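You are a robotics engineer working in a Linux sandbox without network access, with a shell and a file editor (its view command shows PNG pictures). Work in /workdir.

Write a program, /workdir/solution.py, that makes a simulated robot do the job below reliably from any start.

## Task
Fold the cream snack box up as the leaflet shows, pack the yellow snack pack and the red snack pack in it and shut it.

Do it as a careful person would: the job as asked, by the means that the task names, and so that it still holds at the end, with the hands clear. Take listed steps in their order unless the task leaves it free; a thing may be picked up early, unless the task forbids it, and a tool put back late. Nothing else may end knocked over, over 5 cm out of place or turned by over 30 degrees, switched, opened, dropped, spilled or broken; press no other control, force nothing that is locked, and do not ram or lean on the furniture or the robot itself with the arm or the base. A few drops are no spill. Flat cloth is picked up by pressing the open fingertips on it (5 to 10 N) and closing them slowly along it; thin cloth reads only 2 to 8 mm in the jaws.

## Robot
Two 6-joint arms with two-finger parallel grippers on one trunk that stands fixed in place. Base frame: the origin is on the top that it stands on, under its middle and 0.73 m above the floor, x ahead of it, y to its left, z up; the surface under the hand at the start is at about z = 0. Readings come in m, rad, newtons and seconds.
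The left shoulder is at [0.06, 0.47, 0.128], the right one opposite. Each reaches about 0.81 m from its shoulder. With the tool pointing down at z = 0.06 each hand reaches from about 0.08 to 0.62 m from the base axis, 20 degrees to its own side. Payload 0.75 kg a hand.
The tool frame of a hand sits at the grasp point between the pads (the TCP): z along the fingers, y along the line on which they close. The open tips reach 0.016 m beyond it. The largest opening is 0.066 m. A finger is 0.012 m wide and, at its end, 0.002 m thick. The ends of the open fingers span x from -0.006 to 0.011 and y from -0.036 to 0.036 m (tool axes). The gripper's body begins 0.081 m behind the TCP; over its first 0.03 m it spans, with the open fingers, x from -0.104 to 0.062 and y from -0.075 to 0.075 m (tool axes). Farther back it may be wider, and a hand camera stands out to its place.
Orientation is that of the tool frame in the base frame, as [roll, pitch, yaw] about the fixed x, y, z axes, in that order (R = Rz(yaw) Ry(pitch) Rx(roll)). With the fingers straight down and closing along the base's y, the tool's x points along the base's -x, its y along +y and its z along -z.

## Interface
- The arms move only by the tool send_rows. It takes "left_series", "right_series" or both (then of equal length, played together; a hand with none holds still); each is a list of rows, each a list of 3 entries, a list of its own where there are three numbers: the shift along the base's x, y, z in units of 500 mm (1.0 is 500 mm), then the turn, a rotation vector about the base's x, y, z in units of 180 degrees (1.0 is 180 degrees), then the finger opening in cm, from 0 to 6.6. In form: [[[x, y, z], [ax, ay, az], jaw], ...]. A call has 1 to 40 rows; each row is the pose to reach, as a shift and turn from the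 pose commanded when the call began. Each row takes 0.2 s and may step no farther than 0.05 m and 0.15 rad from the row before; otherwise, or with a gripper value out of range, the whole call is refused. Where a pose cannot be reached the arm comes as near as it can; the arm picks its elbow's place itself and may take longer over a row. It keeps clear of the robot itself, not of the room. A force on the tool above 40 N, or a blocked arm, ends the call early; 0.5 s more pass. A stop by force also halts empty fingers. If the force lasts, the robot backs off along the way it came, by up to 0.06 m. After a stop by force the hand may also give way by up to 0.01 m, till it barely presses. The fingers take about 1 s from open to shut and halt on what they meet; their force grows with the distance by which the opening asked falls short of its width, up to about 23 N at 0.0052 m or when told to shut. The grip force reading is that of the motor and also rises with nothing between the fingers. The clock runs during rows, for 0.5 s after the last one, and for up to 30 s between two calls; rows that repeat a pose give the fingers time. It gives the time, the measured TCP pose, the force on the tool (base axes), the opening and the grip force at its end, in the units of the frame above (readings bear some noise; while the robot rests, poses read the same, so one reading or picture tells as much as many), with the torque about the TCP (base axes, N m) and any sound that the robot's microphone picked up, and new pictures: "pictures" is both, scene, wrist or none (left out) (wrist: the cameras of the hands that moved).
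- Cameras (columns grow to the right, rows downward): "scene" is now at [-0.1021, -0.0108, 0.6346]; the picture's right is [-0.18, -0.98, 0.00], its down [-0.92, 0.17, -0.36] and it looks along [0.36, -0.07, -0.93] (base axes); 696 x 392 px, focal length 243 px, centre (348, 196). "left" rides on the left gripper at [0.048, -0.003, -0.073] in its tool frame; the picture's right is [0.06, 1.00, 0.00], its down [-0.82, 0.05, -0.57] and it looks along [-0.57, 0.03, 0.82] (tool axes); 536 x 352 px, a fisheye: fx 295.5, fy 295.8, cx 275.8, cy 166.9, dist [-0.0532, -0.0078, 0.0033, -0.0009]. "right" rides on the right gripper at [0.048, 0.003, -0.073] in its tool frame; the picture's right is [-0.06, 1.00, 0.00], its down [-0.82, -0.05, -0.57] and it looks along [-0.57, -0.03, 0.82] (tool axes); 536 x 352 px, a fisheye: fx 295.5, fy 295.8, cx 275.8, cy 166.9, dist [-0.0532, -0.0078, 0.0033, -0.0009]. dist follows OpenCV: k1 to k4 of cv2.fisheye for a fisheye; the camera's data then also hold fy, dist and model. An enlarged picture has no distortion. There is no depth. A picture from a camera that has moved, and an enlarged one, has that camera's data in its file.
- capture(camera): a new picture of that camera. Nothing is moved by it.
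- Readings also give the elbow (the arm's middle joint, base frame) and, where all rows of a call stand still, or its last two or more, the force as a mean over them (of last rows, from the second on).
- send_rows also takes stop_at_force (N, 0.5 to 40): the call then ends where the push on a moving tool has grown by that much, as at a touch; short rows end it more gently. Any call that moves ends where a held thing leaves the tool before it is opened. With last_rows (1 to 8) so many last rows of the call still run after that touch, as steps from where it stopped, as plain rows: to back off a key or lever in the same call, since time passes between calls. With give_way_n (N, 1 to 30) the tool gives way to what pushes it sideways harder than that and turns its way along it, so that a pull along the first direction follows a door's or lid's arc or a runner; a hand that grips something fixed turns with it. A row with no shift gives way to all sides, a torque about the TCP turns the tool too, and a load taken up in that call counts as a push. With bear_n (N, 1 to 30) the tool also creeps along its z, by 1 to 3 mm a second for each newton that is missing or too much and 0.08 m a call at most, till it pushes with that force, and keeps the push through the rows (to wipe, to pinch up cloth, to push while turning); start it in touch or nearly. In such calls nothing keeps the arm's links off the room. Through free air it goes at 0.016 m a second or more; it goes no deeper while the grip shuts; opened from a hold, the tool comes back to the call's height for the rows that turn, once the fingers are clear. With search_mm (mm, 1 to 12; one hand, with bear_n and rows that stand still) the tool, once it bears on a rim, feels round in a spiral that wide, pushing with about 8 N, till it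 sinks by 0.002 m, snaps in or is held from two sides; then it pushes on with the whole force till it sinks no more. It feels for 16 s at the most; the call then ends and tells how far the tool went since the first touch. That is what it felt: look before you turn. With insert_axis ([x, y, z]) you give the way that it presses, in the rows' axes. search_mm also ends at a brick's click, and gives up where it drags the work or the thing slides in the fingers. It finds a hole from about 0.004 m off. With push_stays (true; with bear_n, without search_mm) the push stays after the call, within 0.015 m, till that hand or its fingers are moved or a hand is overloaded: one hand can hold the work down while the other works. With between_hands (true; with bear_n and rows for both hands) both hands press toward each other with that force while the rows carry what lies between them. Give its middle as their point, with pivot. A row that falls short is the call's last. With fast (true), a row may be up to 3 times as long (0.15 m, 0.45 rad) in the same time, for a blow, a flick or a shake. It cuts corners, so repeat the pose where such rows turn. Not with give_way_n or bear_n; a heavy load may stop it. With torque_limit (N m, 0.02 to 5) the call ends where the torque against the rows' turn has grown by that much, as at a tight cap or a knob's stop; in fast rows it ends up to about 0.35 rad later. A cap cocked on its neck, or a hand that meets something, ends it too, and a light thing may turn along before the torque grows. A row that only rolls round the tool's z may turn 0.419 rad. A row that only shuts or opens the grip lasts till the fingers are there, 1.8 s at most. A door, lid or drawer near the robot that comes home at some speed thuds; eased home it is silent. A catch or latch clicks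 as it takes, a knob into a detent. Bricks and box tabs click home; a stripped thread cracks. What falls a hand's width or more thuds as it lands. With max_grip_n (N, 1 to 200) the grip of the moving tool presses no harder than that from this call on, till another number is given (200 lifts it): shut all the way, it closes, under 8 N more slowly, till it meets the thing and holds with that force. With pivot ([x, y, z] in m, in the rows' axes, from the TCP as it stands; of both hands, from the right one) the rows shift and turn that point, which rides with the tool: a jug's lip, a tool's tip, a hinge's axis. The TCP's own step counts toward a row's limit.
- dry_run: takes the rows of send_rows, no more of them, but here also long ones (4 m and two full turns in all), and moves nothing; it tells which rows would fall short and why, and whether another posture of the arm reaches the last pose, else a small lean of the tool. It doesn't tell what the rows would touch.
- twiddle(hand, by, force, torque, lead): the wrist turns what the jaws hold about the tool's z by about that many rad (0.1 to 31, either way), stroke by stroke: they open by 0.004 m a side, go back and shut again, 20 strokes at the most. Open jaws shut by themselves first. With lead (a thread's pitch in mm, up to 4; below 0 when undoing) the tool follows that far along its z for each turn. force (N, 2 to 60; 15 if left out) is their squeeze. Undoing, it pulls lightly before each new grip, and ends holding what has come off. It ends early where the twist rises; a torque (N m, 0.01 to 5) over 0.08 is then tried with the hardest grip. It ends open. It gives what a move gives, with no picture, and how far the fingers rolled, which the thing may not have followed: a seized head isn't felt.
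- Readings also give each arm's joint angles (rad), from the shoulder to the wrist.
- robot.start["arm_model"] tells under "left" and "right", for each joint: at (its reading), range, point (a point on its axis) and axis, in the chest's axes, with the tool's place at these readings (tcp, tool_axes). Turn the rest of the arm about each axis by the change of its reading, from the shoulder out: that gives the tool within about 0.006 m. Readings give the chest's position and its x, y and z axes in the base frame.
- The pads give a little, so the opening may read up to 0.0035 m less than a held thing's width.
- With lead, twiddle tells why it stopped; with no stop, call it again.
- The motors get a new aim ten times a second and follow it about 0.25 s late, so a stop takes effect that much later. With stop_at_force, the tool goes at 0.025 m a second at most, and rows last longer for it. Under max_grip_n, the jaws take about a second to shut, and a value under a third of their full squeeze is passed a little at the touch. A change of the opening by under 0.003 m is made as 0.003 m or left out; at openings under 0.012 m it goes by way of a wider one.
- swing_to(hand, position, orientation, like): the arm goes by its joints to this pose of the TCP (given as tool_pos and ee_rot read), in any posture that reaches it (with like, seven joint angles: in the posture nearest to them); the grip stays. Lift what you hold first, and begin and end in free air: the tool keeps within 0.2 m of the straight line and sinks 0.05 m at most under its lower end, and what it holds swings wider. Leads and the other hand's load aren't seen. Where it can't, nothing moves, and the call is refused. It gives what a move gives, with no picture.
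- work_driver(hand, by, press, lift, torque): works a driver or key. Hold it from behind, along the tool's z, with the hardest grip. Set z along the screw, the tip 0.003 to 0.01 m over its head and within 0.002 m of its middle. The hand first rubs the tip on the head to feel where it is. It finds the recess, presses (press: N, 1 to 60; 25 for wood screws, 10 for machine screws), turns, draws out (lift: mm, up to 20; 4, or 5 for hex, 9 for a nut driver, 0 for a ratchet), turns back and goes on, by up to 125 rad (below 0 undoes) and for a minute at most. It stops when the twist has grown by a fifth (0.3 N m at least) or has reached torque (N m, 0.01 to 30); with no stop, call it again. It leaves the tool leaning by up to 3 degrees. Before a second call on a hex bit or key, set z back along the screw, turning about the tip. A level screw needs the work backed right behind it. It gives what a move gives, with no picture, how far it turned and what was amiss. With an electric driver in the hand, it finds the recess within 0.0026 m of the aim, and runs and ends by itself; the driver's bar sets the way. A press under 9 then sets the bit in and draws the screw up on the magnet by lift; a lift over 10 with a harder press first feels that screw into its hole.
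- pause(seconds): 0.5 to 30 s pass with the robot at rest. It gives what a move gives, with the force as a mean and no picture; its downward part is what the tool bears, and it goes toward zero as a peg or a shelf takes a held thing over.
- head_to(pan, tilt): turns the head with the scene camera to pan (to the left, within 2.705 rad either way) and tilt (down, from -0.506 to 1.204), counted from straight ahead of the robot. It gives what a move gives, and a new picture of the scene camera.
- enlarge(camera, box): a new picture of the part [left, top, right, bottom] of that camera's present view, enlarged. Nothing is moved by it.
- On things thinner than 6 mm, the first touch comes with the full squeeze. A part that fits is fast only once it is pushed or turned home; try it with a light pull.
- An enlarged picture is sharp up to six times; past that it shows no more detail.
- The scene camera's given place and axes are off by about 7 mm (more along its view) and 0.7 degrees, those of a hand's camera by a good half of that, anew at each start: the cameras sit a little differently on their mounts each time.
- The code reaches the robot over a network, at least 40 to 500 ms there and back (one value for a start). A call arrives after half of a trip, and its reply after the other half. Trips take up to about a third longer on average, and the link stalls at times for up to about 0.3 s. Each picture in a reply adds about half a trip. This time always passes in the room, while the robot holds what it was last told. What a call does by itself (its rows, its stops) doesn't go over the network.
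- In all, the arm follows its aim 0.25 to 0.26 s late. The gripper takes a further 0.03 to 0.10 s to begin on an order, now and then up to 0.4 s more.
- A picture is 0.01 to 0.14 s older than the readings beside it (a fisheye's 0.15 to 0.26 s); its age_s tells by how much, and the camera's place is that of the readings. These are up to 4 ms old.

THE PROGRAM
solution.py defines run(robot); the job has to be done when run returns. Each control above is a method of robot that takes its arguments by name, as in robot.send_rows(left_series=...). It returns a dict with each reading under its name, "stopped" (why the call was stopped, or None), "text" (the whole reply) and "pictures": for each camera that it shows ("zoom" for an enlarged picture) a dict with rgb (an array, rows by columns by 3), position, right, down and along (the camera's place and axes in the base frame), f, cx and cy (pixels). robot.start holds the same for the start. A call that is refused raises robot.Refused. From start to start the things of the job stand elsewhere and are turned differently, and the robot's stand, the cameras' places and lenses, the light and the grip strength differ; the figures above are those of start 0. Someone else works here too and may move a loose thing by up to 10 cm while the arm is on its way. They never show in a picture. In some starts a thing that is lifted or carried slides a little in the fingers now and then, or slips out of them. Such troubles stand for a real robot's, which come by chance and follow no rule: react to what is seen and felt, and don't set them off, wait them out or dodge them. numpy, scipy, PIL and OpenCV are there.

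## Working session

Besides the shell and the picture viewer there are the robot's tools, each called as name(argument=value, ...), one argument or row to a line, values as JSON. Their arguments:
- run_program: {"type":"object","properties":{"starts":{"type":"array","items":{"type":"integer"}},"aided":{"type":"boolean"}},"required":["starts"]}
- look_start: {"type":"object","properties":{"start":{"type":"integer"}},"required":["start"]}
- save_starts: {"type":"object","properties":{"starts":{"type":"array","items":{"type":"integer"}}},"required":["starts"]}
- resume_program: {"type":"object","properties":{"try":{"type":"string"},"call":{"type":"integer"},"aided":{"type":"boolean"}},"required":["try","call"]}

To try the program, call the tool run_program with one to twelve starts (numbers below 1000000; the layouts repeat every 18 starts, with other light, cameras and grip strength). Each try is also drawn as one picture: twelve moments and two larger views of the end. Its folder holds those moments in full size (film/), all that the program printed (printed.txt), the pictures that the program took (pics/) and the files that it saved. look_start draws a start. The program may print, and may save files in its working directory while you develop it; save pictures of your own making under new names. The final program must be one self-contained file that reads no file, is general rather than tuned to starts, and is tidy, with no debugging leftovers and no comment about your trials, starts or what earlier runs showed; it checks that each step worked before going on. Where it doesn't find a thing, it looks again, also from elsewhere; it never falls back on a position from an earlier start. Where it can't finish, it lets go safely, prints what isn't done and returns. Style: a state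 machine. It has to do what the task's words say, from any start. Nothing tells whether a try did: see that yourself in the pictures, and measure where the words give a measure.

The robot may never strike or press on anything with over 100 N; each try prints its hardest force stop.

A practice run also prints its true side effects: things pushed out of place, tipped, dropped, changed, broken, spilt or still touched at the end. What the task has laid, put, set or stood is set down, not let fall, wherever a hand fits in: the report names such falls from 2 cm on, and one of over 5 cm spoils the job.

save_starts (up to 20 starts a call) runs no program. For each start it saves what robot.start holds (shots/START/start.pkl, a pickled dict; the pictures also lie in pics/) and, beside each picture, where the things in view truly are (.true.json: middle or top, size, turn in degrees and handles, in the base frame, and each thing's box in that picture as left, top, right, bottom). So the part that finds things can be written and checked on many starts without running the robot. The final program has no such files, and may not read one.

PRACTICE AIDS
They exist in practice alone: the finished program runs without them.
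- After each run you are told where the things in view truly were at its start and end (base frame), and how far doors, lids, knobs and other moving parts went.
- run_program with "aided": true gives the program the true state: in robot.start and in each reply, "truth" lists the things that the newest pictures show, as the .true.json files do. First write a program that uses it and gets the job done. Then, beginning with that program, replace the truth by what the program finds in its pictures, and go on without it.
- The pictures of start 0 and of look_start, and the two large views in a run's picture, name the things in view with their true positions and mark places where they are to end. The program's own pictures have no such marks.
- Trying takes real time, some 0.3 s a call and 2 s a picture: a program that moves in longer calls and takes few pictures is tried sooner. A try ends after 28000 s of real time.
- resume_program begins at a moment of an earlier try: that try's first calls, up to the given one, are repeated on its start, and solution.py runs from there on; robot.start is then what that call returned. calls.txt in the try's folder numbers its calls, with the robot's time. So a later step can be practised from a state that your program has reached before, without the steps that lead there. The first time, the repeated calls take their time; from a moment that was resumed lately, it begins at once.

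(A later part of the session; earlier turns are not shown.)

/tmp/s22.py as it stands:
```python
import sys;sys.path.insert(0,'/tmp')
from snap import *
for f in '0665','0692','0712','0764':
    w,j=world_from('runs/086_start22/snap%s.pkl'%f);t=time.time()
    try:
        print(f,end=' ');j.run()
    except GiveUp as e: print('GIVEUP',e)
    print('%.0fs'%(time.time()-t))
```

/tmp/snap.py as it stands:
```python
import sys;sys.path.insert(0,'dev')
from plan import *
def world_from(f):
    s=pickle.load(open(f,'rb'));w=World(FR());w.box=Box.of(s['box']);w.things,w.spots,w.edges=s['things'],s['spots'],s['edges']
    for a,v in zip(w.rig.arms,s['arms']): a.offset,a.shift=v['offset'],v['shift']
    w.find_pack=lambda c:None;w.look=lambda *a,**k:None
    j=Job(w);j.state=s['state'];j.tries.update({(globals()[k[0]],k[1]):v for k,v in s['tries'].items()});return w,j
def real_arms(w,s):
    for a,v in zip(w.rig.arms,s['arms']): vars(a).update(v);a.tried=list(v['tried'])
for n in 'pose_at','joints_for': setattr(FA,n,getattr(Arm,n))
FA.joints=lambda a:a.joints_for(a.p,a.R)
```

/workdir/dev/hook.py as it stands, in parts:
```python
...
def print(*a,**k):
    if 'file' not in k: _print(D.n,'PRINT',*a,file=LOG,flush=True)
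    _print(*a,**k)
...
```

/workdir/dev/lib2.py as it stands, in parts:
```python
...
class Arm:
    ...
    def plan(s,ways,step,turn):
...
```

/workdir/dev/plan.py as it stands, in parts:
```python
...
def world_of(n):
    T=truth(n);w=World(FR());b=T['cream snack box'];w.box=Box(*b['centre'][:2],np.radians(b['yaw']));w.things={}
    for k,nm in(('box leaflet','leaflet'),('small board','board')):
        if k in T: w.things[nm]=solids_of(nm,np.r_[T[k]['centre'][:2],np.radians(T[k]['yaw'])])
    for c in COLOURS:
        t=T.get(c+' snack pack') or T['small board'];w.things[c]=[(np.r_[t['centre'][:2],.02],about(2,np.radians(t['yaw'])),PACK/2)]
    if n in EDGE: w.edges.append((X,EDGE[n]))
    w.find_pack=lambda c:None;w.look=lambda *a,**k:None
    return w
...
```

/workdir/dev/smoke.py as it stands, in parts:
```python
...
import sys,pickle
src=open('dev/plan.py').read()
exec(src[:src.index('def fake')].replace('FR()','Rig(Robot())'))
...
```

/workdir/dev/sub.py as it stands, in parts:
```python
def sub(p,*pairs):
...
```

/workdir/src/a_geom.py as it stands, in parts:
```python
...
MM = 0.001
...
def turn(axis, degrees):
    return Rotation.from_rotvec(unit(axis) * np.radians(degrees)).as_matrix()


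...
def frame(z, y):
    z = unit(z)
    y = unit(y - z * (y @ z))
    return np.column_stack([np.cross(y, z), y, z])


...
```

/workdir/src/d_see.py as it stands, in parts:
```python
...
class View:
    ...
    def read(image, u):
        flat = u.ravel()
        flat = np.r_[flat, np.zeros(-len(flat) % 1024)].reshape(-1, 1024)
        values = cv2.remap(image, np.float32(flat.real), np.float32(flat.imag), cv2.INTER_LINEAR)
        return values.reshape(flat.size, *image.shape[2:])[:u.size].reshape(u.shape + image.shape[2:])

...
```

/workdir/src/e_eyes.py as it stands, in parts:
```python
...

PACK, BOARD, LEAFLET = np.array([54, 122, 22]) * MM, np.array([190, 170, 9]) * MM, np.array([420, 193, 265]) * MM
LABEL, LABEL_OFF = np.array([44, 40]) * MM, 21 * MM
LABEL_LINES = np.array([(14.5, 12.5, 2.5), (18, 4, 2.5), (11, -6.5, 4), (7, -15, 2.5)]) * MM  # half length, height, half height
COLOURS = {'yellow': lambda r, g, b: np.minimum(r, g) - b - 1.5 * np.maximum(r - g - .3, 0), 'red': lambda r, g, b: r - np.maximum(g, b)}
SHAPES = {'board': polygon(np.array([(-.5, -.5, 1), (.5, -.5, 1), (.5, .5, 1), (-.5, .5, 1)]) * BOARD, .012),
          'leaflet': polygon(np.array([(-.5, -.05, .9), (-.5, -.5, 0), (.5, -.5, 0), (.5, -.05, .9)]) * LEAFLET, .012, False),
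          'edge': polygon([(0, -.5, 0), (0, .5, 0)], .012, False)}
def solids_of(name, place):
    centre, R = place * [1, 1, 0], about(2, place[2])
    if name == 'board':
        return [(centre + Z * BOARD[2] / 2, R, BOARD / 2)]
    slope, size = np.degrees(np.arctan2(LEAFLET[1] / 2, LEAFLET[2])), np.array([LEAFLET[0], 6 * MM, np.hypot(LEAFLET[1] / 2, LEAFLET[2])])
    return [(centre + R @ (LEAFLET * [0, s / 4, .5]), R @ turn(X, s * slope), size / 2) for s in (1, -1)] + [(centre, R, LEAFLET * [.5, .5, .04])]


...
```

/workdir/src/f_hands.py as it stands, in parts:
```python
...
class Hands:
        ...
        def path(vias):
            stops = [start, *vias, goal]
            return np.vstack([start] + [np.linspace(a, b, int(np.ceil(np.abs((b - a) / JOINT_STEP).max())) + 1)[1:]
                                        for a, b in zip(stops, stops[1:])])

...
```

```bash
cd /workdir; cat src/b_rig.py src/c_plan.py
```

```text
# ---------------------------------------------------------------- moving the arms

OPEN, HOVER = .066, .07


class Way:
    """A pose of a hand, its opening, and the force that it is to push with there."""

    def __init__(self, p=None, R=None, width=None, force=None):
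        self.p, self.R, self.width, self.force = p, R, width, force

    def raised(self, height=HOVER):
        return Way(self.p + Z * height, self.R, self.width)


class Arm:
    """One arm, driven in true coordinates: offsets, sag, friction and spring are fed forward."""

    def __init__(self, rig, side):
        self.rig, self.side = rig, side
        self.offset, self.shift, self.mount = np.zeros(6), np.zeros(3), np.zeros(6)
        self.width, self.tried = self.opening(), []
        self.forget()
        self.halted()

    def reading(self):
        r = self.rig.reply
        R = Rotation.from_euler('xyz', r[self.side + '_ee_rot']).as_matrix()
        return np.array(r[self.side + '_tool_pos']), R

    def joints(self):
        p, R = self.reading()
        return solve(self.side, p + R[:, 2] * TIP, R)

    def pose_at(self, q):
        *_, p, R = links(self.side, q + self.offset)
        return p + self.shift, R

    def joints_for(self, p, R):
        return solve(self.side, p - self.shift, R) - self.offset

    def pose(self):
        return self.pose_at(self.joints())

    def opening(self):
        return self.rig.reply[self.side + '_grip_width']

    def felt(self):
        return np.array(self.rig.reply[self.side + '_ft_force'])

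    def droop(self, q):
        """By how much the joints sag under the arm's weight, and by how much friction holds them back."""
        elbow, wrist, tip, _ = links(self.side, q)
        elbow, wrist, tip = (np.array([elbow, wrist, tip]) - SHOULDER[self.side]) @ [np.cos(q[0]), np.sin(q[0]), 0]
        return np.radians([[0, 2.55 * wrist, .25 + 1.15 * (tip - elbow), 0, 1.2 * (tip - wrist), 0],
                           [.2, max(.2, 1.55 * wrist - .05), .46, .19, .17, .32]])

    def aim(self, q):
        *_, p, R = links(self.side, q)
        return p - R[:, 2] * TIP, R

    def halted(self):
        """After a stop the robot aims at the pose that it then measured; unless it bears on something, the arm has sagged since."""
        q = self.joints()
        sag, friction = self.droop(q)
        sunk = np.sign(sag) * np.maximum(np.abs(sag) - friction, 0) * (self.force[2] > -5)
        self.sent, self.unsure = self.aim(q - sunk), True

    def forget(self):
        self.p, self.R = self.pose()
        self.force, self.bias, self.heading = np.zeros(3), np.zeros(6), np.zeros(6)

    def swing(self, q):
        """Let the robot take the arm to these joint angles by its own way; after that its aim is known again."""
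        p, R = self.command(q, np.zeros(3))
        self.rig.call('swing_to', hand=self.side, position=p.tolist(), like=np.insert(q, 2, 0).tolist(),
                      orientation=Rotation.from_matrix(R).as_euler('xyz').tolist())
        (self.p, self.R), self.sent, self.unsure = self.pose_at(q), (p, R), False

    def command(self, q, force):
        sag, friction = self.droop(q)
        return self.aim(q - sag + friction * self.heading + spring(self.side, q, force) + self.bias)

    def rows(self, ways, step):
        rows, last = [], self.joints_for(self.p, self.R)
        for way in ways:
            p, R, width, force = (old if new is None else new for old, new in zip(
                (self.p, self.R, self.width, self.force), (way.p, way.R, way.width, way.force)))
            rotation = rotvec(R @ self.R.T)
            n = 1 if step is None else int(max(np.linalg.norm(p - self.p) / step, np.linalg.norm(rotation) / .1,
                                               np.linalg.norm(force - self.force) / 8) - 1e-6) + 1
            for t in np.arange(1, n + 1) / n:
                q = self.joints_for(self.p + (p - self.p) * t, matrix(rotation * t) @ self.R)
                self.heading = np.clip(self.heading + (q - last) / np.radians(.15), -1, 1)
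                rows.append((*self.command(q, self.force + (force - self.force) * t),
                             self.width + (width - self.width) * t if width else 0.))
                last = q
            self.p, self.R, self.width, self.force = p, R, width, force
        return rows

    def move(self, ways, **options):
        return self.rig.move({self: ways}, **options)

    def go(self, p=None, R=None, width=None, force=None, **options):
        return self.move([Way(p, R, width, force)], **options)

    def settle(self, tolerance=1.5 * MM, tries=3):
        """Take out what the joints still lack of the commanded pose."""
        for _ in range(tries):
            if np.linalg.norm(self.pose()[0] - self.p) < tolerance:
                break
            error = self.joints_for(self.p, self.R) - self.joints()
            off = np.abs(error) > np.radians(.08)
            self.bias = np.clip(self.bias + .7 * error * off, -.05, .05)
            self.heading = np.where(off, np.sign(error), self.heading)
            self.go()


class Rig:
    """The robot: both arms and the latest readings."""

    def __init__(self, robot):
        self.robot, self.reply, self.clicks = robot, robot.start, 0
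        self.left, self.right = self.arms = Arm(self, 'left'), Arm(self, 'right')

    def other(self, arm):
        return self.right if arm is self.left else self.left

    def call(self, name, **arguments):
        try:
            reply = getattr(self.robot, name)(**arguments)
        except self.robot.Refused as refusal:
            raise Retry(f'the robot refused: {refusal}') from refusal
        if 'left_tool_pos' in reply:
            self.reply = reply
        self.clicks += 'click' in reply['text']
        return reply

    def move(self, ways, step=.02, carrying=False, **options):
        """Play ways of one arm or both; with step None, row for row as they are given.

        Card that leaves the fingers halts both arms; unless `carrying`, they then go on from there.
        """
        planned = {arm: arm.rows(ways[arm], step) if arm in ways else [(*arm.sent, arm.width)] for arm in self.arms}
        goals = [{arm: path[min(i, len(path) - 1)] for arm, path in planned.items()}
                 for i in range(max(map(len, planned.values())))]
        for _ in range(len(goals) + 20):
            rows = self.short_steps(goals)
            batch, goals = rows[:20], rows[20:]
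            reply = self.call('send_rows', **options, **{arm.side + '_series': [
                [((p - arm.sent[0]) / .5).tolist(), (rotvec(R @ arm.sent[1].T) / np.pi).tolist(),
                 float(np.clip(width * 100, 0, 6.6))] for p, R, width in (row[arm] for row in batch)] for arm in self.arms})
            stop, short = reply['stopped'] or '', [arm for arm in ways if f'{arm.side} hand out of reach' in reply['text']]
            for arm in self.arms:
                arm.sent = batch[-1][arm][:2]
                if stop or arm in short:
                    arm.halted()
            if 'left the tool' in stop and not (carrying or short):
                row = re.search(r'row (\d+)', stop)
                goals = batch[min(int(row[1]) if row else 0, len(batch) - 1):] + goals
            elif stop or short:
                break
            elif not goals:
                return reply
        for arm in self.arms:
            arm.forget()
        raise Retry(stop or 'a pose was out of reach')

    @staticmethod
    def short_steps(goals):
        rows, last = [], {arm: arm.sent for arm in goals[0]}
        for goal in goals:
            change = {arm: (p - last[arm][0], rotvec(R @ last[arm][1].T)) for arm, (p, R, _) in goal.items()}
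            n = int(max(max(np.linalg.norm(s) / .048, np.linalg.norm(r) / .145) for s, r in change.values())) + 1
            rows += [{arm: (last[arm][0] + shift * t, matrix(rotation * t) @ last[arm][1], goal[arm][2])
                      for arm, (shift, rotation) in change.items()} for t in np.arange(1, n + 1) / n]
            last = goal
        return rows


# ---------------------------------------------------------------- keeping clear
# Arms are rows of spheres; everything else is a solid: (centre, axes, half sizes).

FINGER = np.array([(5, 15, 9), (9, 32, 14), (14, 52, 19), (16, 75, 22)]) * MM
BODY = np.array([(0, y, -104, 22) for y in (-56, -28, 0, 28, 56)] + [
    (46, 0, -92, 22), (35, 0, -122, 20), (-82, 0, -138, 30), (-45, 0, -130, 25),
    (0, 0, -135, 36), (0, 0, -172, 36), (0, 0, -210, 38)]) * MM
FOREARM_AT, UPPER_AT = np.linspace(.13, 1, 7)[:, None], np.array([[.5], [.75]])
RADII = np.r_[np.repeat(FINGER[:, 2], 2), BODY[:, 3], [.035] * len(FOREARM_AT), [.05] * len(UPPER_AT)]
ENDS, FINGERS, WHOLE_HAND = 6, 2 * len(FINGER), 2 * len(FINGER) + len(BODY)

POSTS = [(0, 0, .053, .06)] + [(x, y, .102, .025) for x, y, _ in SHOULDER.values()]  # x, y, radius, top
GUARDED = POSTS[:1] + [(0, 0, .044, .22)] + [(x, y, .112, .125) for x, y, _ in SHOULDER.values()]  # the robot keeps its arms out of these
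ROBOT = [(Z * .1, np.eye(3), np.array([.03, .03, .1])), (np.array([-.075, 0, .28]), turn(Y, -22.5), np.array([.02, .02, .2]))] + [
    (np.array([x + ahead, y, z]), np.eye(3), np.array(size)) for x, y, _ in SHOULDER.values()
    for ahead, z, size in ((0, .06, (.062, .062, .1)), (-.14, .02, (.07, .055, .06)))]
ARM_SPACE = .66  # a wall may stand that near, ahead or to a side


def hand_spheres(p, R, width):
    local = np.vstack([[(0, s * (width / 2 + y), -d) for y, d, _ in FINGER for s in (1, -1)], BODY[:, :3]])
    return p[..., None, :] + local @ np.swapaxes(R, -1, -2)


def spheres(side, q, width):
    elbow, wrist, tip, R = links(side, q)
    elbow, wrist = elbow[..., None, :], wrist[..., None, :]
    return np.concatenate([hand_spheres(tip, R, width), wrist + (elbow - wrist) * FOREARM_AT,
                           SHOULDER[side] + (elbow - SHOULDER[side]) * UPPER_AT], -2)


def outside(*excess):
    """The distance from a body, given by how much its size is exceeded along each axis; below zero inside."""
    return np.sqrt(sum(np.maximum(d, 0) ** 2 for d in excess)) + np.minimum(np.maximum.reduce(excess), 0)


def distance(points, solids):
    """From each point to the nearest solid."""
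    flat, nearest = points.reshape(-1, 3).T, np.full(points.shape[:-1], 1.).ravel()
    for centre, axes, size in solids:
        nearest = np.minimum(nearest, outside(*np.abs(axes.T @ flat - (centre @ axes)[:, None]) - size[:, None]))
    return nearest.reshape(points.shape[:-1])


def from_robot(points, posts=POSTS):
    x, y, z = np.moveaxis(points, -1, 0)
    return np.minimum.reduce([distance(points, ROBOT)] + [outside(np.hypot(x - a, y - b) - radius, z - top) for a, b, radius, top in posts])


def room(points, solids, skip=0):
    """The least gap between the spheres of an arm, but for the first few, and the solids."""
    return (distance(points[..., skip:, :], solids) - RADII[skip:points.shape[-2]]).min(-1)


def headroom(points):
    """The least gap between an arm and the table, but for the ends of the fingers."""
    return (points[..., ENDS:, 2] - RADII[ENDS:points.shape[-2]]).min(-1) + 3 * MM


def own_room(points):
    """The least gap between an arm and the robot's own body or the room's walls."""
    points = points[..., :-len(UPPER_AT), :]
    return (np.minimum(from_robot(points, GUARDED), ARM_SPACE - np.abs(points[..., :2]).max(-1)) - RADII[:-len(UPPER_AT)]).min(-1)


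def between(a, b):
    """The least gap between two arms or hands."""
    squares = (a * a).sum(-1)[..., None] + (b * b).sum(-1)[..., None, :] - 2 * a @ np.swapaxes(b, -1, -2)
    radii = RADII[:a.shape[-2]].astype(a.dtype)
    return (np.sqrt(np.abs(squares)) - (radii[:, None] + radii)).min((-1, -2))


def crossings(path, sheets):
    """How often an arm passes through these thin solids, given its spheres along a path."""
    count = 0
    for centre, axes, size in sheets:
        local = (path - centre) @ axes
        a, b = local[:-1], local[1:]
        hit = a + (b - a) * a[..., 2:] / (a[..., 2:] - b[..., 2:] + 1e-12)
        count += ((a[..., 2] * b[..., 2] < 0) & (np.abs(hit[..., :2]) < size[:2] + RADII[:, None] / 2).all(-1)).any(-1).sum(0)
    return count


def strain(q):
    """How awkward a posture is: 0 at ease, 1 and more near a limit, with the arm straight or with the wrist over the shoulder."""
    waist, shoulder, elbow, twist, wrist, roll = np.moveaxis(q, -1, 0)
    reach = UPPER_ARM[0] * np.cos(shoulder) + UPPER_ARM[2] * np.sin(shoulder) + FOREARM * np.sin(shoulder + elbow)
    return np.maximum.reduce([0 * waist, (np.abs(waist) - 2.7) / .25, (shoulder - .95) / .2, (.17 - reach) / .08,
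                              (.85 - elbow) / .4, (.35 - elbow) / .02, (elbow - 2.5) / .4, (np.abs(twist) - 1.3) / .9,
                              (.6 - wrist) / .35, (wrist - 1.9) / .22, (np.abs(roll) - 2.2) / .65])


def crowding(gap, ample=.025):
    """The cost of a gap: nothing where it is ample, 1 at a fifth of that, and steeply more below."""
    return (np.maximum(ample - gap, 0) / (.8 * ample)) ** 3


# ---------------------------------------------------------------- who does what, and where

def leaning():
    """Orientations of a hand that is used as a plain poker, and their costs."""
    ways = np.array([(tilt, azimuth, roll) for tilt in (0, 18, 34, 48) for azimuth in (range(0, 360, 30) if tilt else [0])
                     for roll in range(0, 360, 60)])
    return np.array([turn(turn(Z, azimuth) @ X, tilt) @ turn(Z, roll) @ frame(-Z, Y) for tilt, azimuth, roll in ways]), .15 * (ways[:, 0] / 45) ** 2


POKERS = leaning()


def astride(outward, leans=(0,), best=0, tilts=(-44, -32, -18, 0, 18, 32, 44), weight=.2):
    """Orientations with the jaws across a crease, tilted along it and leaning outward from it, and their costs."""
    ways, crease = np.array(list(itertools.product((1, -1), tilts, leans))), np.cross(outward, Z)
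    tools = [turn(crease, -lean) @ turn(outward, tilt) @ frame(-Z, outward * flip) for flip, tilt, lean in ways]
    return np.array(tools), weight * (ways[:, 1] / 45) ** 2 + .01 * np.abs(ways[:, 2] - best)


Key = collections.namedtuple('Key', 'p box turn force', defaults=[np.eye(3), np.zeros(3)])
Part = collections.namedtuple('Part', 'arm label R q')
GIVE = np.array([1.4, 1.4, .4]) * MM  # roughly how far a hand gives for each newton


class Role:
    """The ways in which a hand could do its part of a step, and what they cost wherever the box stands.

    A stroke is (label, keys, orientations, their costs). A key is a point that the hand passes, the box as it
    then is, by what the hand has turned and how it pushes. The fingers may touch the `touched` panels and `handled` things.
    A helper `meets` the leading hand at pairs of keys; if none are given, it stays at its first key.
    """

    def __init__(self, strokes, width, touched, handled=(), meets=None, hover=HOVER):
        self.width, self.touched, self.handled, self.meets, self.gaps = width, touched, handled, meets, {}
        self.labels, self.boxes = [stroke[0] for stroke in strokes], [key.box for key in strokes[0][1]]
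        self.stroke = np.concatenate([np.full(len(stroke[2]), i) for i, stroke in enumerate(strokes)])
        self.plain = np.concatenate([stroke[2] for stroke in strokes])
        paths = [keys + [Key(keys[0].p + hover * Z, None, keys[0].turn)] for _, keys, _, _ in strokes]
        self.points, turns, self.forces = (np.array([[getattr(key, field) for key in path] for path in paths]).swapaxes(0, 1)[:, self.stroke]
                                           for field in ('p', 'turn', 'force'))
        self.tools = turns @ self.plain
        self.hands = np.float32(hand_spheres(self.points, self.tools, width))
        self.solids = [(box.solids([name for name in PANELS if name not in touched]), box.solids(touched))
                       for box in self.boxes + self.boxes[:1]]
        gap = np.min([np.minimum(room(hand, rest) + 3 * MM, room(hand, handles, FINGERS))
                      for hand, (rest, handles) in zip(self.hands, self.solids)], 0)
        self.cost = np.concatenate([stroke[3] for stroke in strokes]) + crowding(gap, .015) + crowding(headroom(self.hands).min(0), .018)
        self.least = self.cost.min()  # what no place of the box can spare the hand
        self.cost -= self.least
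        self.ways = np.flatnonzero(self.cost < 3)

    def postures(self, arm, ways, R, t):
        """The joint angles at the keys, and the cost so far, were the box turned and shifted like this."""
        q = solve(arm.side, self.points[:, ways] @ R.T + t - arm.shift, R @ self.tools[:, ways])
        again = sum(.6 * np.exp(-((q[0] - tried) ** 2).sum(-1) / .1) for tried in arm.tried)
        wraps = (np.abs(np.diff(q[:-1], axis=0)) > np.pi).any((0, 2))
        return q, self.cost[ways] + 2 * strain(q).max(0) ** 3 + again + 20 * wraps

    def price(self, arm, ways, R, t, world):
        """The whole cost of each of these ways, and the arm's spheres as they are commanded at the keys."""
        q, cost = self.postures(arm, ways, R, t)
        at = spheres(arm.side, q, self.width) + arm.shift
        aimed = spheres(arm.side, q - arm.offset + spring(arm.side, q, self.forces[:, ways] @ R.T), self.width)
        gaps = [room((points - t) @ R, rest + handles, WHOLE_HAND) for points, (rest, handles) in zip(at, self.solids)]
        give = np.linalg.norm(aimed - at, axis=-1)[..., 0].max(0)  # an arm that trails its aim too far is taken to be blocked
        return cost + crowding(np.min([*gaps, *room(at, world.but(*self.handled)), *own_room(aimed)], 0)) + crowding(.085 - give, .03), aimed

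    def aims(self, key, ways):
        return self.hands[key, ways] + np.float32(self.forces[key, ways] * GIVE)[..., None, :]

    def part(self, arm, way, R, t):
        return Part(arm, self.labels[self.stroke[way]], self.plain[way], self.postures(arm, [way], R, t)[0][0, 0])

    def meetings(self, lead):
        return self.meets or [(key, 0) for key in range(len(lead.points))]

    def clash(self, lead, way):
        """What each of this helper's ways costs beside one way of the leading hand."""
        if way not in self.gaps:
            self.gaps[way] = np.min([between(self.aims(k, self.ways), lead.aims(i, way)) for i, k in self.meetings(lead)], 0)
        return crowding(self.gaps[way], .035)


def cast(world, roles, R=np.eye(3), t=np.zeros(3), bound=np.inf, jointly=lambda lead, helper: 0.):
    """Give the leading role to one arm and the helpers' to the other; returns the cost and their parts."""
    (lead, *helpers), best = roles, (bound, None)
    for arm in world.rig.arms:
        other = world.rig.other(arm)
        ways = cheapest(lead, lead.ways, lead.postures(arm, lead.ways, R, t)[1], 120, best[0])
        if not len(ways):
            continue
        costs, at = lead.price(arm, ways, R, t, world)
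        rough = [helper.postures(other, helper.ways, R, t)[1] for helper in helpers if costs.min() < best[0]]
        for i in cheapest(lead, ways, costs, 18, best[0], True):
            cost, parts = costs[i], [lead.part(arm, ways[i], R, t)]
            for helper, estimate in zip(helpers, rough):
                if cost >= best[0]:
                    break
                extra = np.array([jointly(parts[0].label, label) for label in helper.labels])[helper.stroke]
                picks = cheapest(helper, helper.ways, estimate + helper.clash(lead, ways[i]) + extra[helper.ways], 45, best[0] - cost)
                if not len(picks):
                    cost = np.inf
                    break
                more, there = helper.price(other, picks, R, t, world)
                more += extra[picks] + crowding(np.min([between(there[k], at[j, i]) for j, k in helper.meetings(lead)], 0), .035)
                cost, parts = cost + more.min(), parts + [helper.part(other, picks[np.argmin(more)], R, t)]
            if cost < best[0]:
                best = cost, parts
    return best


def cheapest(role, ways, costs, count, bound, indices=False):
    """About so many of these ways, cheapest first, with a fair share for each stroke."""
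    order = np.argsort(costs)
    order = order[costs[order] < bound]
    strokes = role.stroke[ways[order]]
    rank = (np.cumsum(strokes[:, None] == np.arange(len(role.labels)), 0))[np.arange(len(order)), strokes]
    order = order[np.sort(np.argsort(rank, kind='stable')[:count])]
    return order if indices else ways[order]
```

```bash
cd /workdir; export OMP_NUM_THREADS=1 OPENBLAS_NUM_THREADS=1
PYTHONPATH=dev python - <<'E'
from sub import sub
sub('src/e_eyes.py',
"""np.array([420, 193, 265]) * MM
""","""np.array([420, 193, 265]) * MM
RIDGE = .25  # the leaflet stands like a tent, whose ridge is this share of its depth behind its middle
""",
"[(-.5, -.05, .9), (-.5, -.5, 0), (.5, -.5, 0), (.5, -.05, .9)]","[(-.5, RIDGE, 1), (-.5, -.5, 0), (.5, -.5, 0), (.5, RIDGE, 1)]",
"""    slope, size = np.degrees(np.arctan2(LEAFLET[1] / 2, LEAFLET[2])), np.array([LEAFLET[0], 6 * MM, np.hypot(LEAFLET[1] / 2, LEAFLET[2])])
    return [(centre + R @ (LEAFLET * [0, s / 4, .5]), R @ turn(X, s * slope), size / 2) for s in (1, -1)] + [(centre, R, LEAFLET * [.5, .5, .04])]
""","""    ridge, feet = LEAFLET * [0, RIDGE, 1], [LEAFLET * [0, end, 0] for end in (-.5, .5)]
    sheets = [(centre + R @ (ridge + foot) / 2, R @ frame(ridge - foot, Y), np.array([LEAFLET[0], 6 * MM, np.linalg.norm(ridge - foot)]) / 2)
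              for foot in feet]
    return sheets + [(centre, R, LEAFLET * [.5, .5, .04])]
""")
sub('dev/plan.py',"""        if k in T: w.things[nm]=solids_of(nm,np.r_[T[k]['centre'][:2],np.radians(T[k]['yaw'])])""",
"""        if k in T: w.things[nm]=solids_of(nm,np.r_[T[k]['centre'][:2],np.radians(T[k]['yaw']%180-180)])""")
s=open('/tmp/snap.py').read()
s=s.replace("    w.find_pack=","    if 'leaflet' in w.spots: w.things['leaflet']=solids_of('leaflet',w.spots['leaflet'])\n    w.find_pack=",1)
open('/tmp/snap.py','w').write(s)
E
python - <<'E'
import sys;sys.path.insert(0,'dev')
from plan import *
np.set_printoptions(precision=3)
for s in solids_of('leaflet',np.array([.45,0,-np.pi/2])): print(s[0],s[2],s[0]+s[1][:,2]*s[2][2],s[0]-s[1][:,2]*s[2][2], s[1][:,0])
E
cat src/j_shift.py src/k_job.py
```

```text
[ 0.426 -0.     0.133] [0.21  0.003 0.151] [0.498 0.    0.265] [ 0.354 -0.     0.   ] [ 0. -1.  0.]
[0.522 0.    0.133] [0.21  0.003 0.135] [0.498 0.    0.265] [0.546 0.    0.   ] [ 0. -1.  0.]
[ 0.45  0.   -0.  ] [0.21  0.097 0.011] [0.45  0.    0.011] [ 0.45   0.    -0.011] [ 0. -1.  0.]


# ---------------------------------------------------------------- shifting the box to where the hands get at it

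EASY, HARD, HOPELESS = .9, 2.5, 12  # costs of a step
BOWS = np.array([np.zeros(3)] + [about(2, angle) @ X * size for size in (.02, .04, .07) for angle in np.arange(8) * np.pi / 4])
GRAZES = {0.: 0., .01: 2., .02: 5.}  # by how much a box that is hemmed in may brush what stands round it, and the cost of that


class Drag(Step):
    """Slide the box with a fingertip on each of two panels that lie flat."""

    def __init__(self, world, goal, bow):
        super().__init__(world)
        self.goal, self.bow, boxes = goal, bow, [self.box.toward(goal, bow, t) for t in (0, .5, 1)]
        flat = [name for name in PANELS if self.box.corners([name])[:, 2].max() < 5 * MM]
        spots = [(x, y) for name, ys in (('inner wall', [-168]), ('floor', [-45, 45]), ('lid', [170, 230])) if name in flat
                 for y in ys for x in (-50, 50)]
        strokes = [(spot, [Key(box.at(*spot, 3), box, force=-Z * 7) for box in boxes], *POKERS) for spot in spots]
        self.roles = [Role(strokes, 0., flat, meets=[(k, k) for k in range(len(boxes) + 1)])] * 2

    @staticmethod
    def jointly(lead, helper):
        return .1 * (150 / (np.hypot(*np.subtract(lead, helper)) + 1)) ** 2

    def play(self, *parts):
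        self.reach({arm: Way(self.box.at(*spot, 3), R).raised() for arm, spot, R, _ in parts})
        self.world.confirm()
        n, ways = int(max(np.linalg.norm(self.goal.at(*spot) - self.box.at(*spot)) for _, spot, *_ in parts) / .008) + 3, {}
        for arm, spot, *_ in parts:
            self.press(arm, self.box.at(*spot, 3), 7)
            shifts = [self.box.toward(self.goal, self.bow, t).at(*spot) - self.box.at(*spot) for t in np.linspace(0, 1, n)]
            ways[arm] = [Way(arm.p + b, force=arm.force + unit(b - a + Z * 1e-9) * 4) for a, b in zip(shifts, shifts[1:])]
        self.rig.move(ways, step=None)
        self.world.box = self.goal
        self.rig.move({arm: [Way(arm.pose()[0], force=-Z * 5), Way(force=np.zeros(3)), Way(arm.pose()[0] + Z * .01)] for arm in ways})
        self.leave(*ways)


class Carry(ByWall):
    """Slide the box by one of its walls."""

    def __init__(self, world, goal, bow):
        super().__init__(world)
        self.goal, self.bow = goal, bow
        self.roles = self.pinching(self.slide(5), lambda _, along: 2 * abs(along)),

    def slide(self, count):
        return [self.box.toward(self.goal, self.bow, t) for t in np.linspace(0, 1, count)]

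    def play(self, lead):
        arm = lead.arm
        self.reach({arm: self.over(lead).raised()})
        self.world.confirm()
        self.pinch(lead)
        self.world.box = self.goal
        arm.move(self.ways(lead, self.slide(16)[1:]), carrying=True)
        arm.settle()
        arm.go(width=.024)
        self.leave(arm)


def sweep(boxes):
    """Points along the edges of the box in these states."""
    points = np.vstack([box.rim()[0][::4] for box in boxes])
    return points[np.unique((points / .004).round(), axis=0, return_index=True)[1]]


def gaps_of(points, world, R=np.eye(3), t=np.zeros(3)):
    """The least gaps from these points of the box, turned and shifted, to the things and to the robot, under which flat card passes."""
    at = points @ np.swapaxes(R, -1, -2) + t[..., None, :]
    return np.array([distance(at, world.but()).min(-1), from_robot(at[..., points[:, 2] > 6 * MM, :]).min(-1, initial=1) - 4 * MM])


def site_cost(step, R, t):
    """What it costs to have the box there during the step: what is worked on has to lie on the table."""
    lead = step.roles[0]
    low = step.box.corners(['floor', *lead.touched, *step.expected])
    at = low[low[:, 2] < .02] @ np.swapaxes(R, -1, -2) + t[..., None, :]
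    return crowding(gaps_of(sweep(lead.boxes), step.world, R, t).min(0), .02) + crowding(step.world.on_table(at).min(-1))


def course_to(goal, world, most):
    """The cost and the bow of the clearest course along which the box slides to the goal, if that costs less than `most`."""
    box = world.box
    rim = sweep([box.placed(0., 0., 0.)])
    floors = np.clip(gaps_of(rim, world, box.R, box.centre), (2 * MM, -1), 8 * MM) - 2 * MM
    for (graze, cost), bow in itertools.product(GRAZES.items(), BOWS):
        cost += 5 * np.linalg.norm(bow)
        if cost >= most:
            break
        course = box.toward(goal, bow, np.linspace(.1, 1, 10))
        gaps = gaps_of(rim - graze * unit(rim * [1, 1, 0]), world, course.R, course.centre).min(1)
        if all(gaps > floors + (0, graze / 2)) and world.on_table(course.centre).min() > .06:
            return cost, bow
    return np.inf, None


def shifts_for(step, cost, later):
    """Places to which the box can slide and at which the step would cost clearly less: total, place and bow, best first.

    A place counts for more where the later steps can be done as well.
    """
    box, found = step.box, []

    def weigh(candidates, best):
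        turns = wrap(candidates[:, 2] - box.yaw)
        R = about(2, turns)
        t = candidates * [1, 1, 0] - R @ box.centre
        fixed = .35 + np.linalg.norm(candidates[:, :2] - box.centre[:2], axis=1) + .1 * np.abs(turns) + site_cost(step, R, t)
        good = []
        for i in np.argsort(fixed):
            bound, goal = min(best + .6, cost) - fixed[i], box.placed(*candidates[i])
            more, parts = step.cast(R[i], t[i], bound) if bound > 0 else (0, None)
            effort, bow = course_to(goal, step.world, bound - more) if parts else (np.inf, None)
            if effort < np.inf:
                good.append((fixed[i] + more + effort, i, bow))
                best = min(best, good[-1][0])
        for total, i, bow in sorted(good)[:120]:
            for k, other in enumerate(later):
                room_left = EASY - site_cost(other, R[i], t[i])
                total -= .85 ** k * (room_left - other.cast(R[i], t[i], room_left)[0] if room_left > 0 else 0)
            found.append((total, tuple(candidates[i]), tuple(bow)))
        return best

    least = weigh(places(np.arange(.07, .3, .025), np.arange(-.3, .31, .025), box.yaw + np.radians(np.arange(-105, 106, 15))), cost)
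    if found:
        weigh(around(np.array(min(found)[1]), .01, 1, .1), least)
    return [(total, box.placed(*place), np.array(bow)) for total, place, bow in sorted(found)]


# ---------------------------------------------------------------- which steps are due
# Each function gives, by name, the steps that the box as it stands calls for; `tries` counts those that were made.

def lies_flat(world, tries, wall):
    """Whether the fold of a wall has yet to be started; if that fails twice, it is raised all the same."""
    return world.box.bend(family(wall)[:2]) < 7 and tries[Tip, wall] < tries[Raise, wall] + 2


def sides_due(world, tries):
    """A side that lies flat is first lifted a little, so that a finger gets under its edge."""
    steps = {}
    for name in 'left side', 'right side':
        if world.box.angles[name] < 4.5 and tries[Raise, f'{name} a little'] <= 2 * tries[Raise, name] + 1:
            steps[f'{name} a little'] = Raise(world, [name], [(30,)], {name: 10}, ((0, 30), (0, 15)), 26, (8, 14), hold=.5, step=3.5)
        elif world.box.angles[name] < 82 - 2 * min(tries[Raise, name], 4):
            expected = {name: 88} | dict.fromkeys(family(name)[1:], -20)
            steps[name] = Raise(world, [name], [(149,)], expected, ((135, 148), (8, 10)), 11, (8, 16), hold=10, jam=20)
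    return steps


def ears_due(world, tries):
    """The ears, back ones first; then the sides once more, which have given way a little."""
    angles = world.box.angles
    for end in 'back', 'front':
        steps = {name: Ear(world, name, min(157 + 5 * tries[Ear, name], 165))
                 for name in (f'left {end} ear', f'right {end} ear') if angles[name] < 86 - 3 * tries[Ear, name]}
        if steps:
            return steps
    return {f'{name} again': Raise(world, [name], [(94 + 5 * n,)], {name: 88}, ((0,), (4,)), 11, (6, 16, -4), hold=.5)
            for name in ('left side', 'right side') for n in [tries[Raise, f'{name} again']] if angles[name] < 86 - 2 * n}


def front_due(world, tries):
    name = 'front wall'
    if latched(world.box):
        return {}
    if lies_flat(world, tries, name):
        return {name: Tip(world, name, min(38 + 8 * tries[Tip, name], 60))}
    if world.box.angles[name] < 30:
        return {name: Raise(world, FRONT, [(30, 8, 8), (60, 10, 12), (92, 12, 14)], dict(zip(FRONT, (49, 3, 6))), ((0, 100), (4, 4.5)),
                            7 + 3 * min(tries[Raise, name], 3), (16, 8, 26), short=2 * MM)}
    return {name: Roll(world)}


def back_due(world, tries):
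    name = 'back wall'
    if world.box.angles[name] > 33 and world.box.bend(LID[:2]) > 52:
        return {}
    if lies_flat(world, tries, name):
        return {name: Tip(world, name, min(42 + 8 * tries[Tip, name], 60))}
    flap = world.box.angles['lid flap']
    n = 3 if flap < 25 else 2  # a folded flap is pushed at its crease
    return {name: Raise(world, LID[:n], [(92, 8, 0)[:n], (92, 45, 1)[:n]], dict(zip(LID, (42, 21, flap * (n < 3)))), ((0, 100), (1.5, 2)),
                        4 + min(tries[Raise, name], 3), (26, 16), short=2 * MM, step=3)}


def wings_due(world, tries):
    return {name: Twist(world, name, 125) if world.box.angles[name] < 52 else Crimp(world, name, max(.018 - .006 * tries[Crimp, name], .007))
            for name in ('left lid wing', 'right lid wing') if world.box.angles[name] < 87}


def flap_due(world, tries):
    name = 'lid flap'
    return {name: Twist(world, name, min(128 + 6 * tries[Twist, name], 140))} if world.box.angles[name] < 55 else {}


def packs_due(world, _):
    for colour, other in itertools.permutations(COLOURS):
        if not world.well_laid(colour):
            return {colour: Pack(world, colour, (-36 * np.sign(world.across_box(other)),) if other in world.packed() else (-36, 36))}
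    return {}


def lid_due(world, tries):
    if not closed(world.box):
        return {'lid': Shut(world)}
    pressed = tries[PressShut, 'lid']
    if pressed and world.box.bend(LID[:2]) > max(179 - 1.5 * pressed, 176):
        return {}
    if pressed > 3:
        raise GiveUp('the lid stays ajar')
    return {'lid': PressShut(world)}


def come_undone(world):
    """The states whose work on the open box has yet to be done, or has been lost."""
    lid, angles = world.box.bend(LID[:2]), world.box.angles
    lost = {'back': lid < 38, 'wings': min(angles['left lid wing'], angles['right lid wing']) < 76,
            'flap': angles['lid flap'] < 45, 'pack': not all(map(world.well_laid, COLOURS))}
    return [state for state in lost if lost[state] and lid < 110]


# ---------------------------------------------------------------- the state machine

SIGHTS = 10
State = collections.namedtuple('State', 'aim due limit following')
STATES = {
    'survey': State('finding the box and the snack packs', None, 4, 'calibrate'),
    'calibrate': State('finding where the hands truly are', None, 12, 'sides'),
    'sides': State('raising the sides', sides_due, 40, 'ears'),
    'ears': State('folding the ears in', ears_due, 32, 'front'),
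    'front': State('rolling the front wall in', front_due, 20, 'back'),
    'back': State('raising the back wall', back_due, 16, 'wings'),
    'wings': State('folding the wings in', wings_due, 24, 'flap'),
    'flap': State('folding the flap in', flap_due, 10, 'pack'),
    'pack': State('packing the snack packs', packs_due, 20, 'shut'),
    'shut': State('shutting the lid', lid_due, 18, 'check'),
    'check': State('seeing that the lid stays shut', None, 6, 'done'),
}


class Job(Hands):
    """Each pass through a state does the one step that is due, sees what came of it and names the next state."""

    def __init__(self, world):
        super().__init__(world)
        self.state, self.shifts, self.last = 'survey', 0, None
        self.visits, self.tries = collections.Counter(), collections.Counter()
        self.sights, self.visited = {arm.side: [] for arm in self.rig.arms}, {arm.side: [] for arm in self.rig.arms}

    def run(self):
        handlers = {'survey': self.survey, 'calibrate': self.calibrate, 'pack': self.mind_packs, 'shut': self.mind_packs, 'check': self.check}
        troubled = False
        while self.state != 'done':
            self.visits[self.state] += 1
            if self.visits[self.state] > STATES[self.state].limit:
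                raise GiveUp('it went wrong too often')
            try:
                if troubled:
                    self.recover()
                troubled, self.state = False, handlers.get(self.state, self.work)()
            except (Retry, ValueError) as trouble:  # the latter from a fit that finds no answer
                print(f'While {STATES[self.state].aim}: {trouble}')
                troubled = True

    def ahead(self):
        """The present state and those that follow it."""
        return list(STATES.values())[list(STATES).index(self.state):]

    def recover(self):
        self.withdraw()
        if self.state != 'survey':
            self.world.look()

    def survey(self):
        self.park()
        self.world.find_blank()
        self.world.find_surroundings()
        return 'calibrate'

    def calibrate(self):
        for arm in self.rig.arms:
            sights, visited = self.sights[arm.side], self.visited[arm.side]
            if len(sights) < SIGHTS:
                fresh = []
                for q in self.world.viewpoints(arm, visited, SIGHTS - len(sights)):
                    visited.append(q)
                    self.travel({arm: (q - arm.offset, OPEN)})
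                    sight = self.world.sight(arm)
                    if sight:
                        fresh.append(sight)
                        calibrate(arm, sights + fresh)
                self.park()
                self.world.confirm()
                sights += fresh
                while len(sights) > 3 and (misses := calibrate(arm, sights)).max() > 3:
                    del sights[np.argmax(misses)]
                return 'calibrate'
        self.world.look()
        return 'sides'

    def work(self):
        """Do the easiest of the steps that are due, or first shift the box to where it is easier."""
        for state in come_undone(self.world):
            if STATES[state] not in self.ahead():
                return state
        steps = STATES[self.state].due(self.world, self.tries)
        if not steps:
            return STATES[self.state].following
        if self.last not in [(type(step), name) for name, step in steps.items()]:
            for arm in self.rig.arms:
                arm.tried.clear()
        plans = {name: (cost + step.movable * site_cost(step, np.eye(3), np.zeros(3)), parts)
                 for name, step in steps.items() for cost, parts in [step.cast(bound=HOPELESS)]}
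        name = min(plans, key=lambda name: plans[name][0])
        step, (cost, parts) = steps[name], plans[name]
        shift = self.plan_shift(step, cost) if step.movable and cost > (EASY, HARD, HARD, np.inf)[self.shifts] else None
        self.told(name, step, cost, parts, shift)
        if not shift and cost >= HOPELESS:
            raise GiveUp('the hands cannot get at the box')
        self.last, self.shifts = (type(step), name), self.shifts + 1 if shift else 0
        step, parts = shift or (step, parts)
        self.world.pending = step.expected
        for part in parts:
            part.arm.tried.append(part.q)
        step.play(*parts)
        self.tries[type(step), name] += 1
        self.world.look()
        return self.state

    def mind_packs(self):
        """Work on, once the packs are found anew; one that the lid hides is taken to lie where it last did."""
        for colour in COLOURS if not closed(self.world.box) else ():
            with contextlib.suppress(Retry):
                self.world.find_pack(colour)
        return self.work()

    def check(self):
        self.rig.call('pause', seconds=10)
        self.world.pending = Shut.expected
        self.world.look()
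        return 'shut' if lid_due(self.world, self.tries) else 'done'

    def outlook(self, step, count=6):
        """The steps that would follow this one if all went as expected."""
        world, steps = self.world.imagined(self.world.box.bent(step.expected)), []
        for state in self.ahead()[:-1]:
            while len(steps) < count and (due := state.due(world, self.tries)):
                steps.append(next(iter(due.values())))
                world = world.imagined(world.box.bent(steps[-1].expected))
                if not steps[-1].expected:
                    break
        return steps

    def plan_shift(self, step, cost):
        """The move that takes the box to the best place for this step, and the hands' parts in it; or None."""
        best = np.inf, None
        for total, goal, bow in shifts_for(step, cost, self.outlook(step))[:40]:
            if total < best[0]:
                move = (Carry if walls(self.world.box) else Drag)(self.world, goal, bow)
                effort, parts = move.cast(bound=min(cost / 2 + .3, HARD, best[0] - total))
                best = (total + effort, (move, parts)) if parts else best
        return best[1]


def run(robot):
    job = Job(World(Rig(robot)))
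    try:
        job.run()
        print('The box is folded, packed and shut.')
    except GiveUp as reason:
        try:
            job.withdraw()
        except Retry as trouble:
            print(f'The hands could not be drawn back: {trouble}')
        print(f'Stopped, as {reason}. Not done:', '; '.join(state.aim for state in job.ahead()))
```

```bash
cd /workdir; export OMP_NUM_THREADS=1 OPENBLAS_NUM_THREADS=1
(timeout 550 python /tmp/s22.py > /tmp/o1.txt 2>&1 & timeout 550 python dev/plan.py 4 13 12 16 15 > /tmp/o2.txt 2>&1; wait); cat /tmp/o1.txt /tmp/o2.txt
```

```text
0665 CrLWl0.2 [3.4>145,-89,224b20] TwPr0.2 Payl0.4 [6.1>145,-99,140b20] Parl0.2 ShLr0.3 PrLr0.0 26s
0692 [3.1>145,-89,224b20] TwPr0.2 Payl0.4 [6.4>145,-99,128b40] Parl0.2 ShLr0.2 PrLr0.0 26s
0712 Payl3.3 Parl3.0 [24.3>194,-59,359b70] ShLl1.3 PrLr0.0 63s
0764 [24.7>184,15,353b40] ShLl1.4 PrLl0.0 27s
4 31,-185,145: [26.8>120,-189,190] Rarr0.2 Ralr0.2 RaLSl0.2 RaRSr0.4 EaLBr0.2 [3.0>70,-159,190] EaRBr0.1 EaLFl0.2 [22.3>95,-164,130b70] EaRFl0.2 RaLS2r0.1 RaRS2r0.1 [23.7>95,-149,109] TiFr0.1 RaFl0.4 RoFl0.5 [7.5>169,-149,109] TiBl0.1 RaBr0.8 [12.0>169,-74,154] TwLWr0.1 TwRWr0.4 [2.0>134,-89,238b20] CrRWr0.2 [12.0>169,75,277] CrLWl0.2 [14.4>145,-89,217b20] TwPr0.1 Payl0.2 [12.0>145,-99,127b40] Parl0.2 ShLr0.5 PrLr0.0 81s
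13 95,-253,-168: [1.4>95,-214,-177] Rarr0.5 Ralr0.6 RaLSl0.3 RaRSr0.8 EaLBr0.3 [2.9>70,-189,-177] EaRBr0.2 EaLFl0.2 [6.2>70,-149,-252b70] EaRFl0.8 RaLS2r0.7 RaRS2l0.7 TiFr0.6 RaFl0.6 [3.0>145,-99,-201] RoFl0.3 [39.5>145,-149,-246] TiBl0.2 RaBr0.5 [12.0>145,-89,-201] TwLWr0.3 TwRWr0.4 CrRWr2.0 [9.0>145,-199,-291] CrLWr0.4 [3.9>145,-124,-246] TwPr0.1 Payl0.2 [12.0>169,-34,-186b20] Parl0.1 [5.8>184,90,-180] ShLr0.2 PrLl0.0 52s
12 108,-270,169: Ralr0.5 [1.4>110,-224,174] RaLSr0.2 Rarr0.2 RaRSr0.4 EaLBr0.6 [3.5>70,-159,189] EaRBr0.1 EaLFl0.2 [22.6>80,-174,114b70] EaRFl0.2 RaLS2r0.2 RaRS2l0.2 [1.1>80,-159,114] TiFr0.2 RaFl0.2 [3.2>205,25,159b20] RoFl0.1 TiBl0.1 RaBr0.3 [2.3>155,-89,159] TwLWr0.3 TwRWr0.3 [2.0>145,-89,234b20] CrRWr0.3 [12.0>169,-34,264] CrLWl0.1 [14.9>194,60,319b20] TwPl0.1 Payl0.0 Parl0.0 [5.6>134,-109,328b20] ShLl0.1 PrLr0.0 54s
16 82,-209,178: Ralr0.2 RaLSl0.2 [2.4>169,-199,172] Rarr0.2 RaRSr0.2 EaLBr0.1 EaRBr0.6 [2.4>95,-149,106b20] EaRFl0.2 EaLFr0.8 RaRS2l0.1 RaLS2r0.1 TiFr0.0 RaFl0.3 RoFl0.4 [7.3>159,-124,121] TiBl0.2 RaBr0.0 [7.9>180,-74,157] TwLWr0.3 TwRWr0.3 [2.0>134,-89,237b20] CrRWr0.2 [12.0>184,-59,267] CrLWl0.1 [14.9>155,-124,208] TwPr0.1 Payl0.2 Parr0.2 [5.5>130,-139,312] ShLl0.1 PrLr0.0 52s
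15 115,-211,162: Ralr0.1 RaLSr0.2 [5.8>169,-199,167] Rarr0.2 RaRSr0.2 EaLBr0.1 EaRBr0.2 EaLFl0.3 [6.0>105,-149,107] EaRFl0.1 RaLS2r0.1 RaRS2l0.1 TiFr0.0 RaFl0.3 RoFl0.3 [3.2>159,-124,122] TiBl0.2 RaBr0.2 [6.7>169,-74,152] TwLWr0.1 TwRWr0.5 [2.0>159,-109,242b20] CrRWr0.1 [12.0>180,-114,282] CrLWl0.2 [12.1>159,-109,216] TwPr0.1 Payl0.2 Parr0.2 [2.4>194,-149,321] ShLl0.1 PrLr0.0 85s
```

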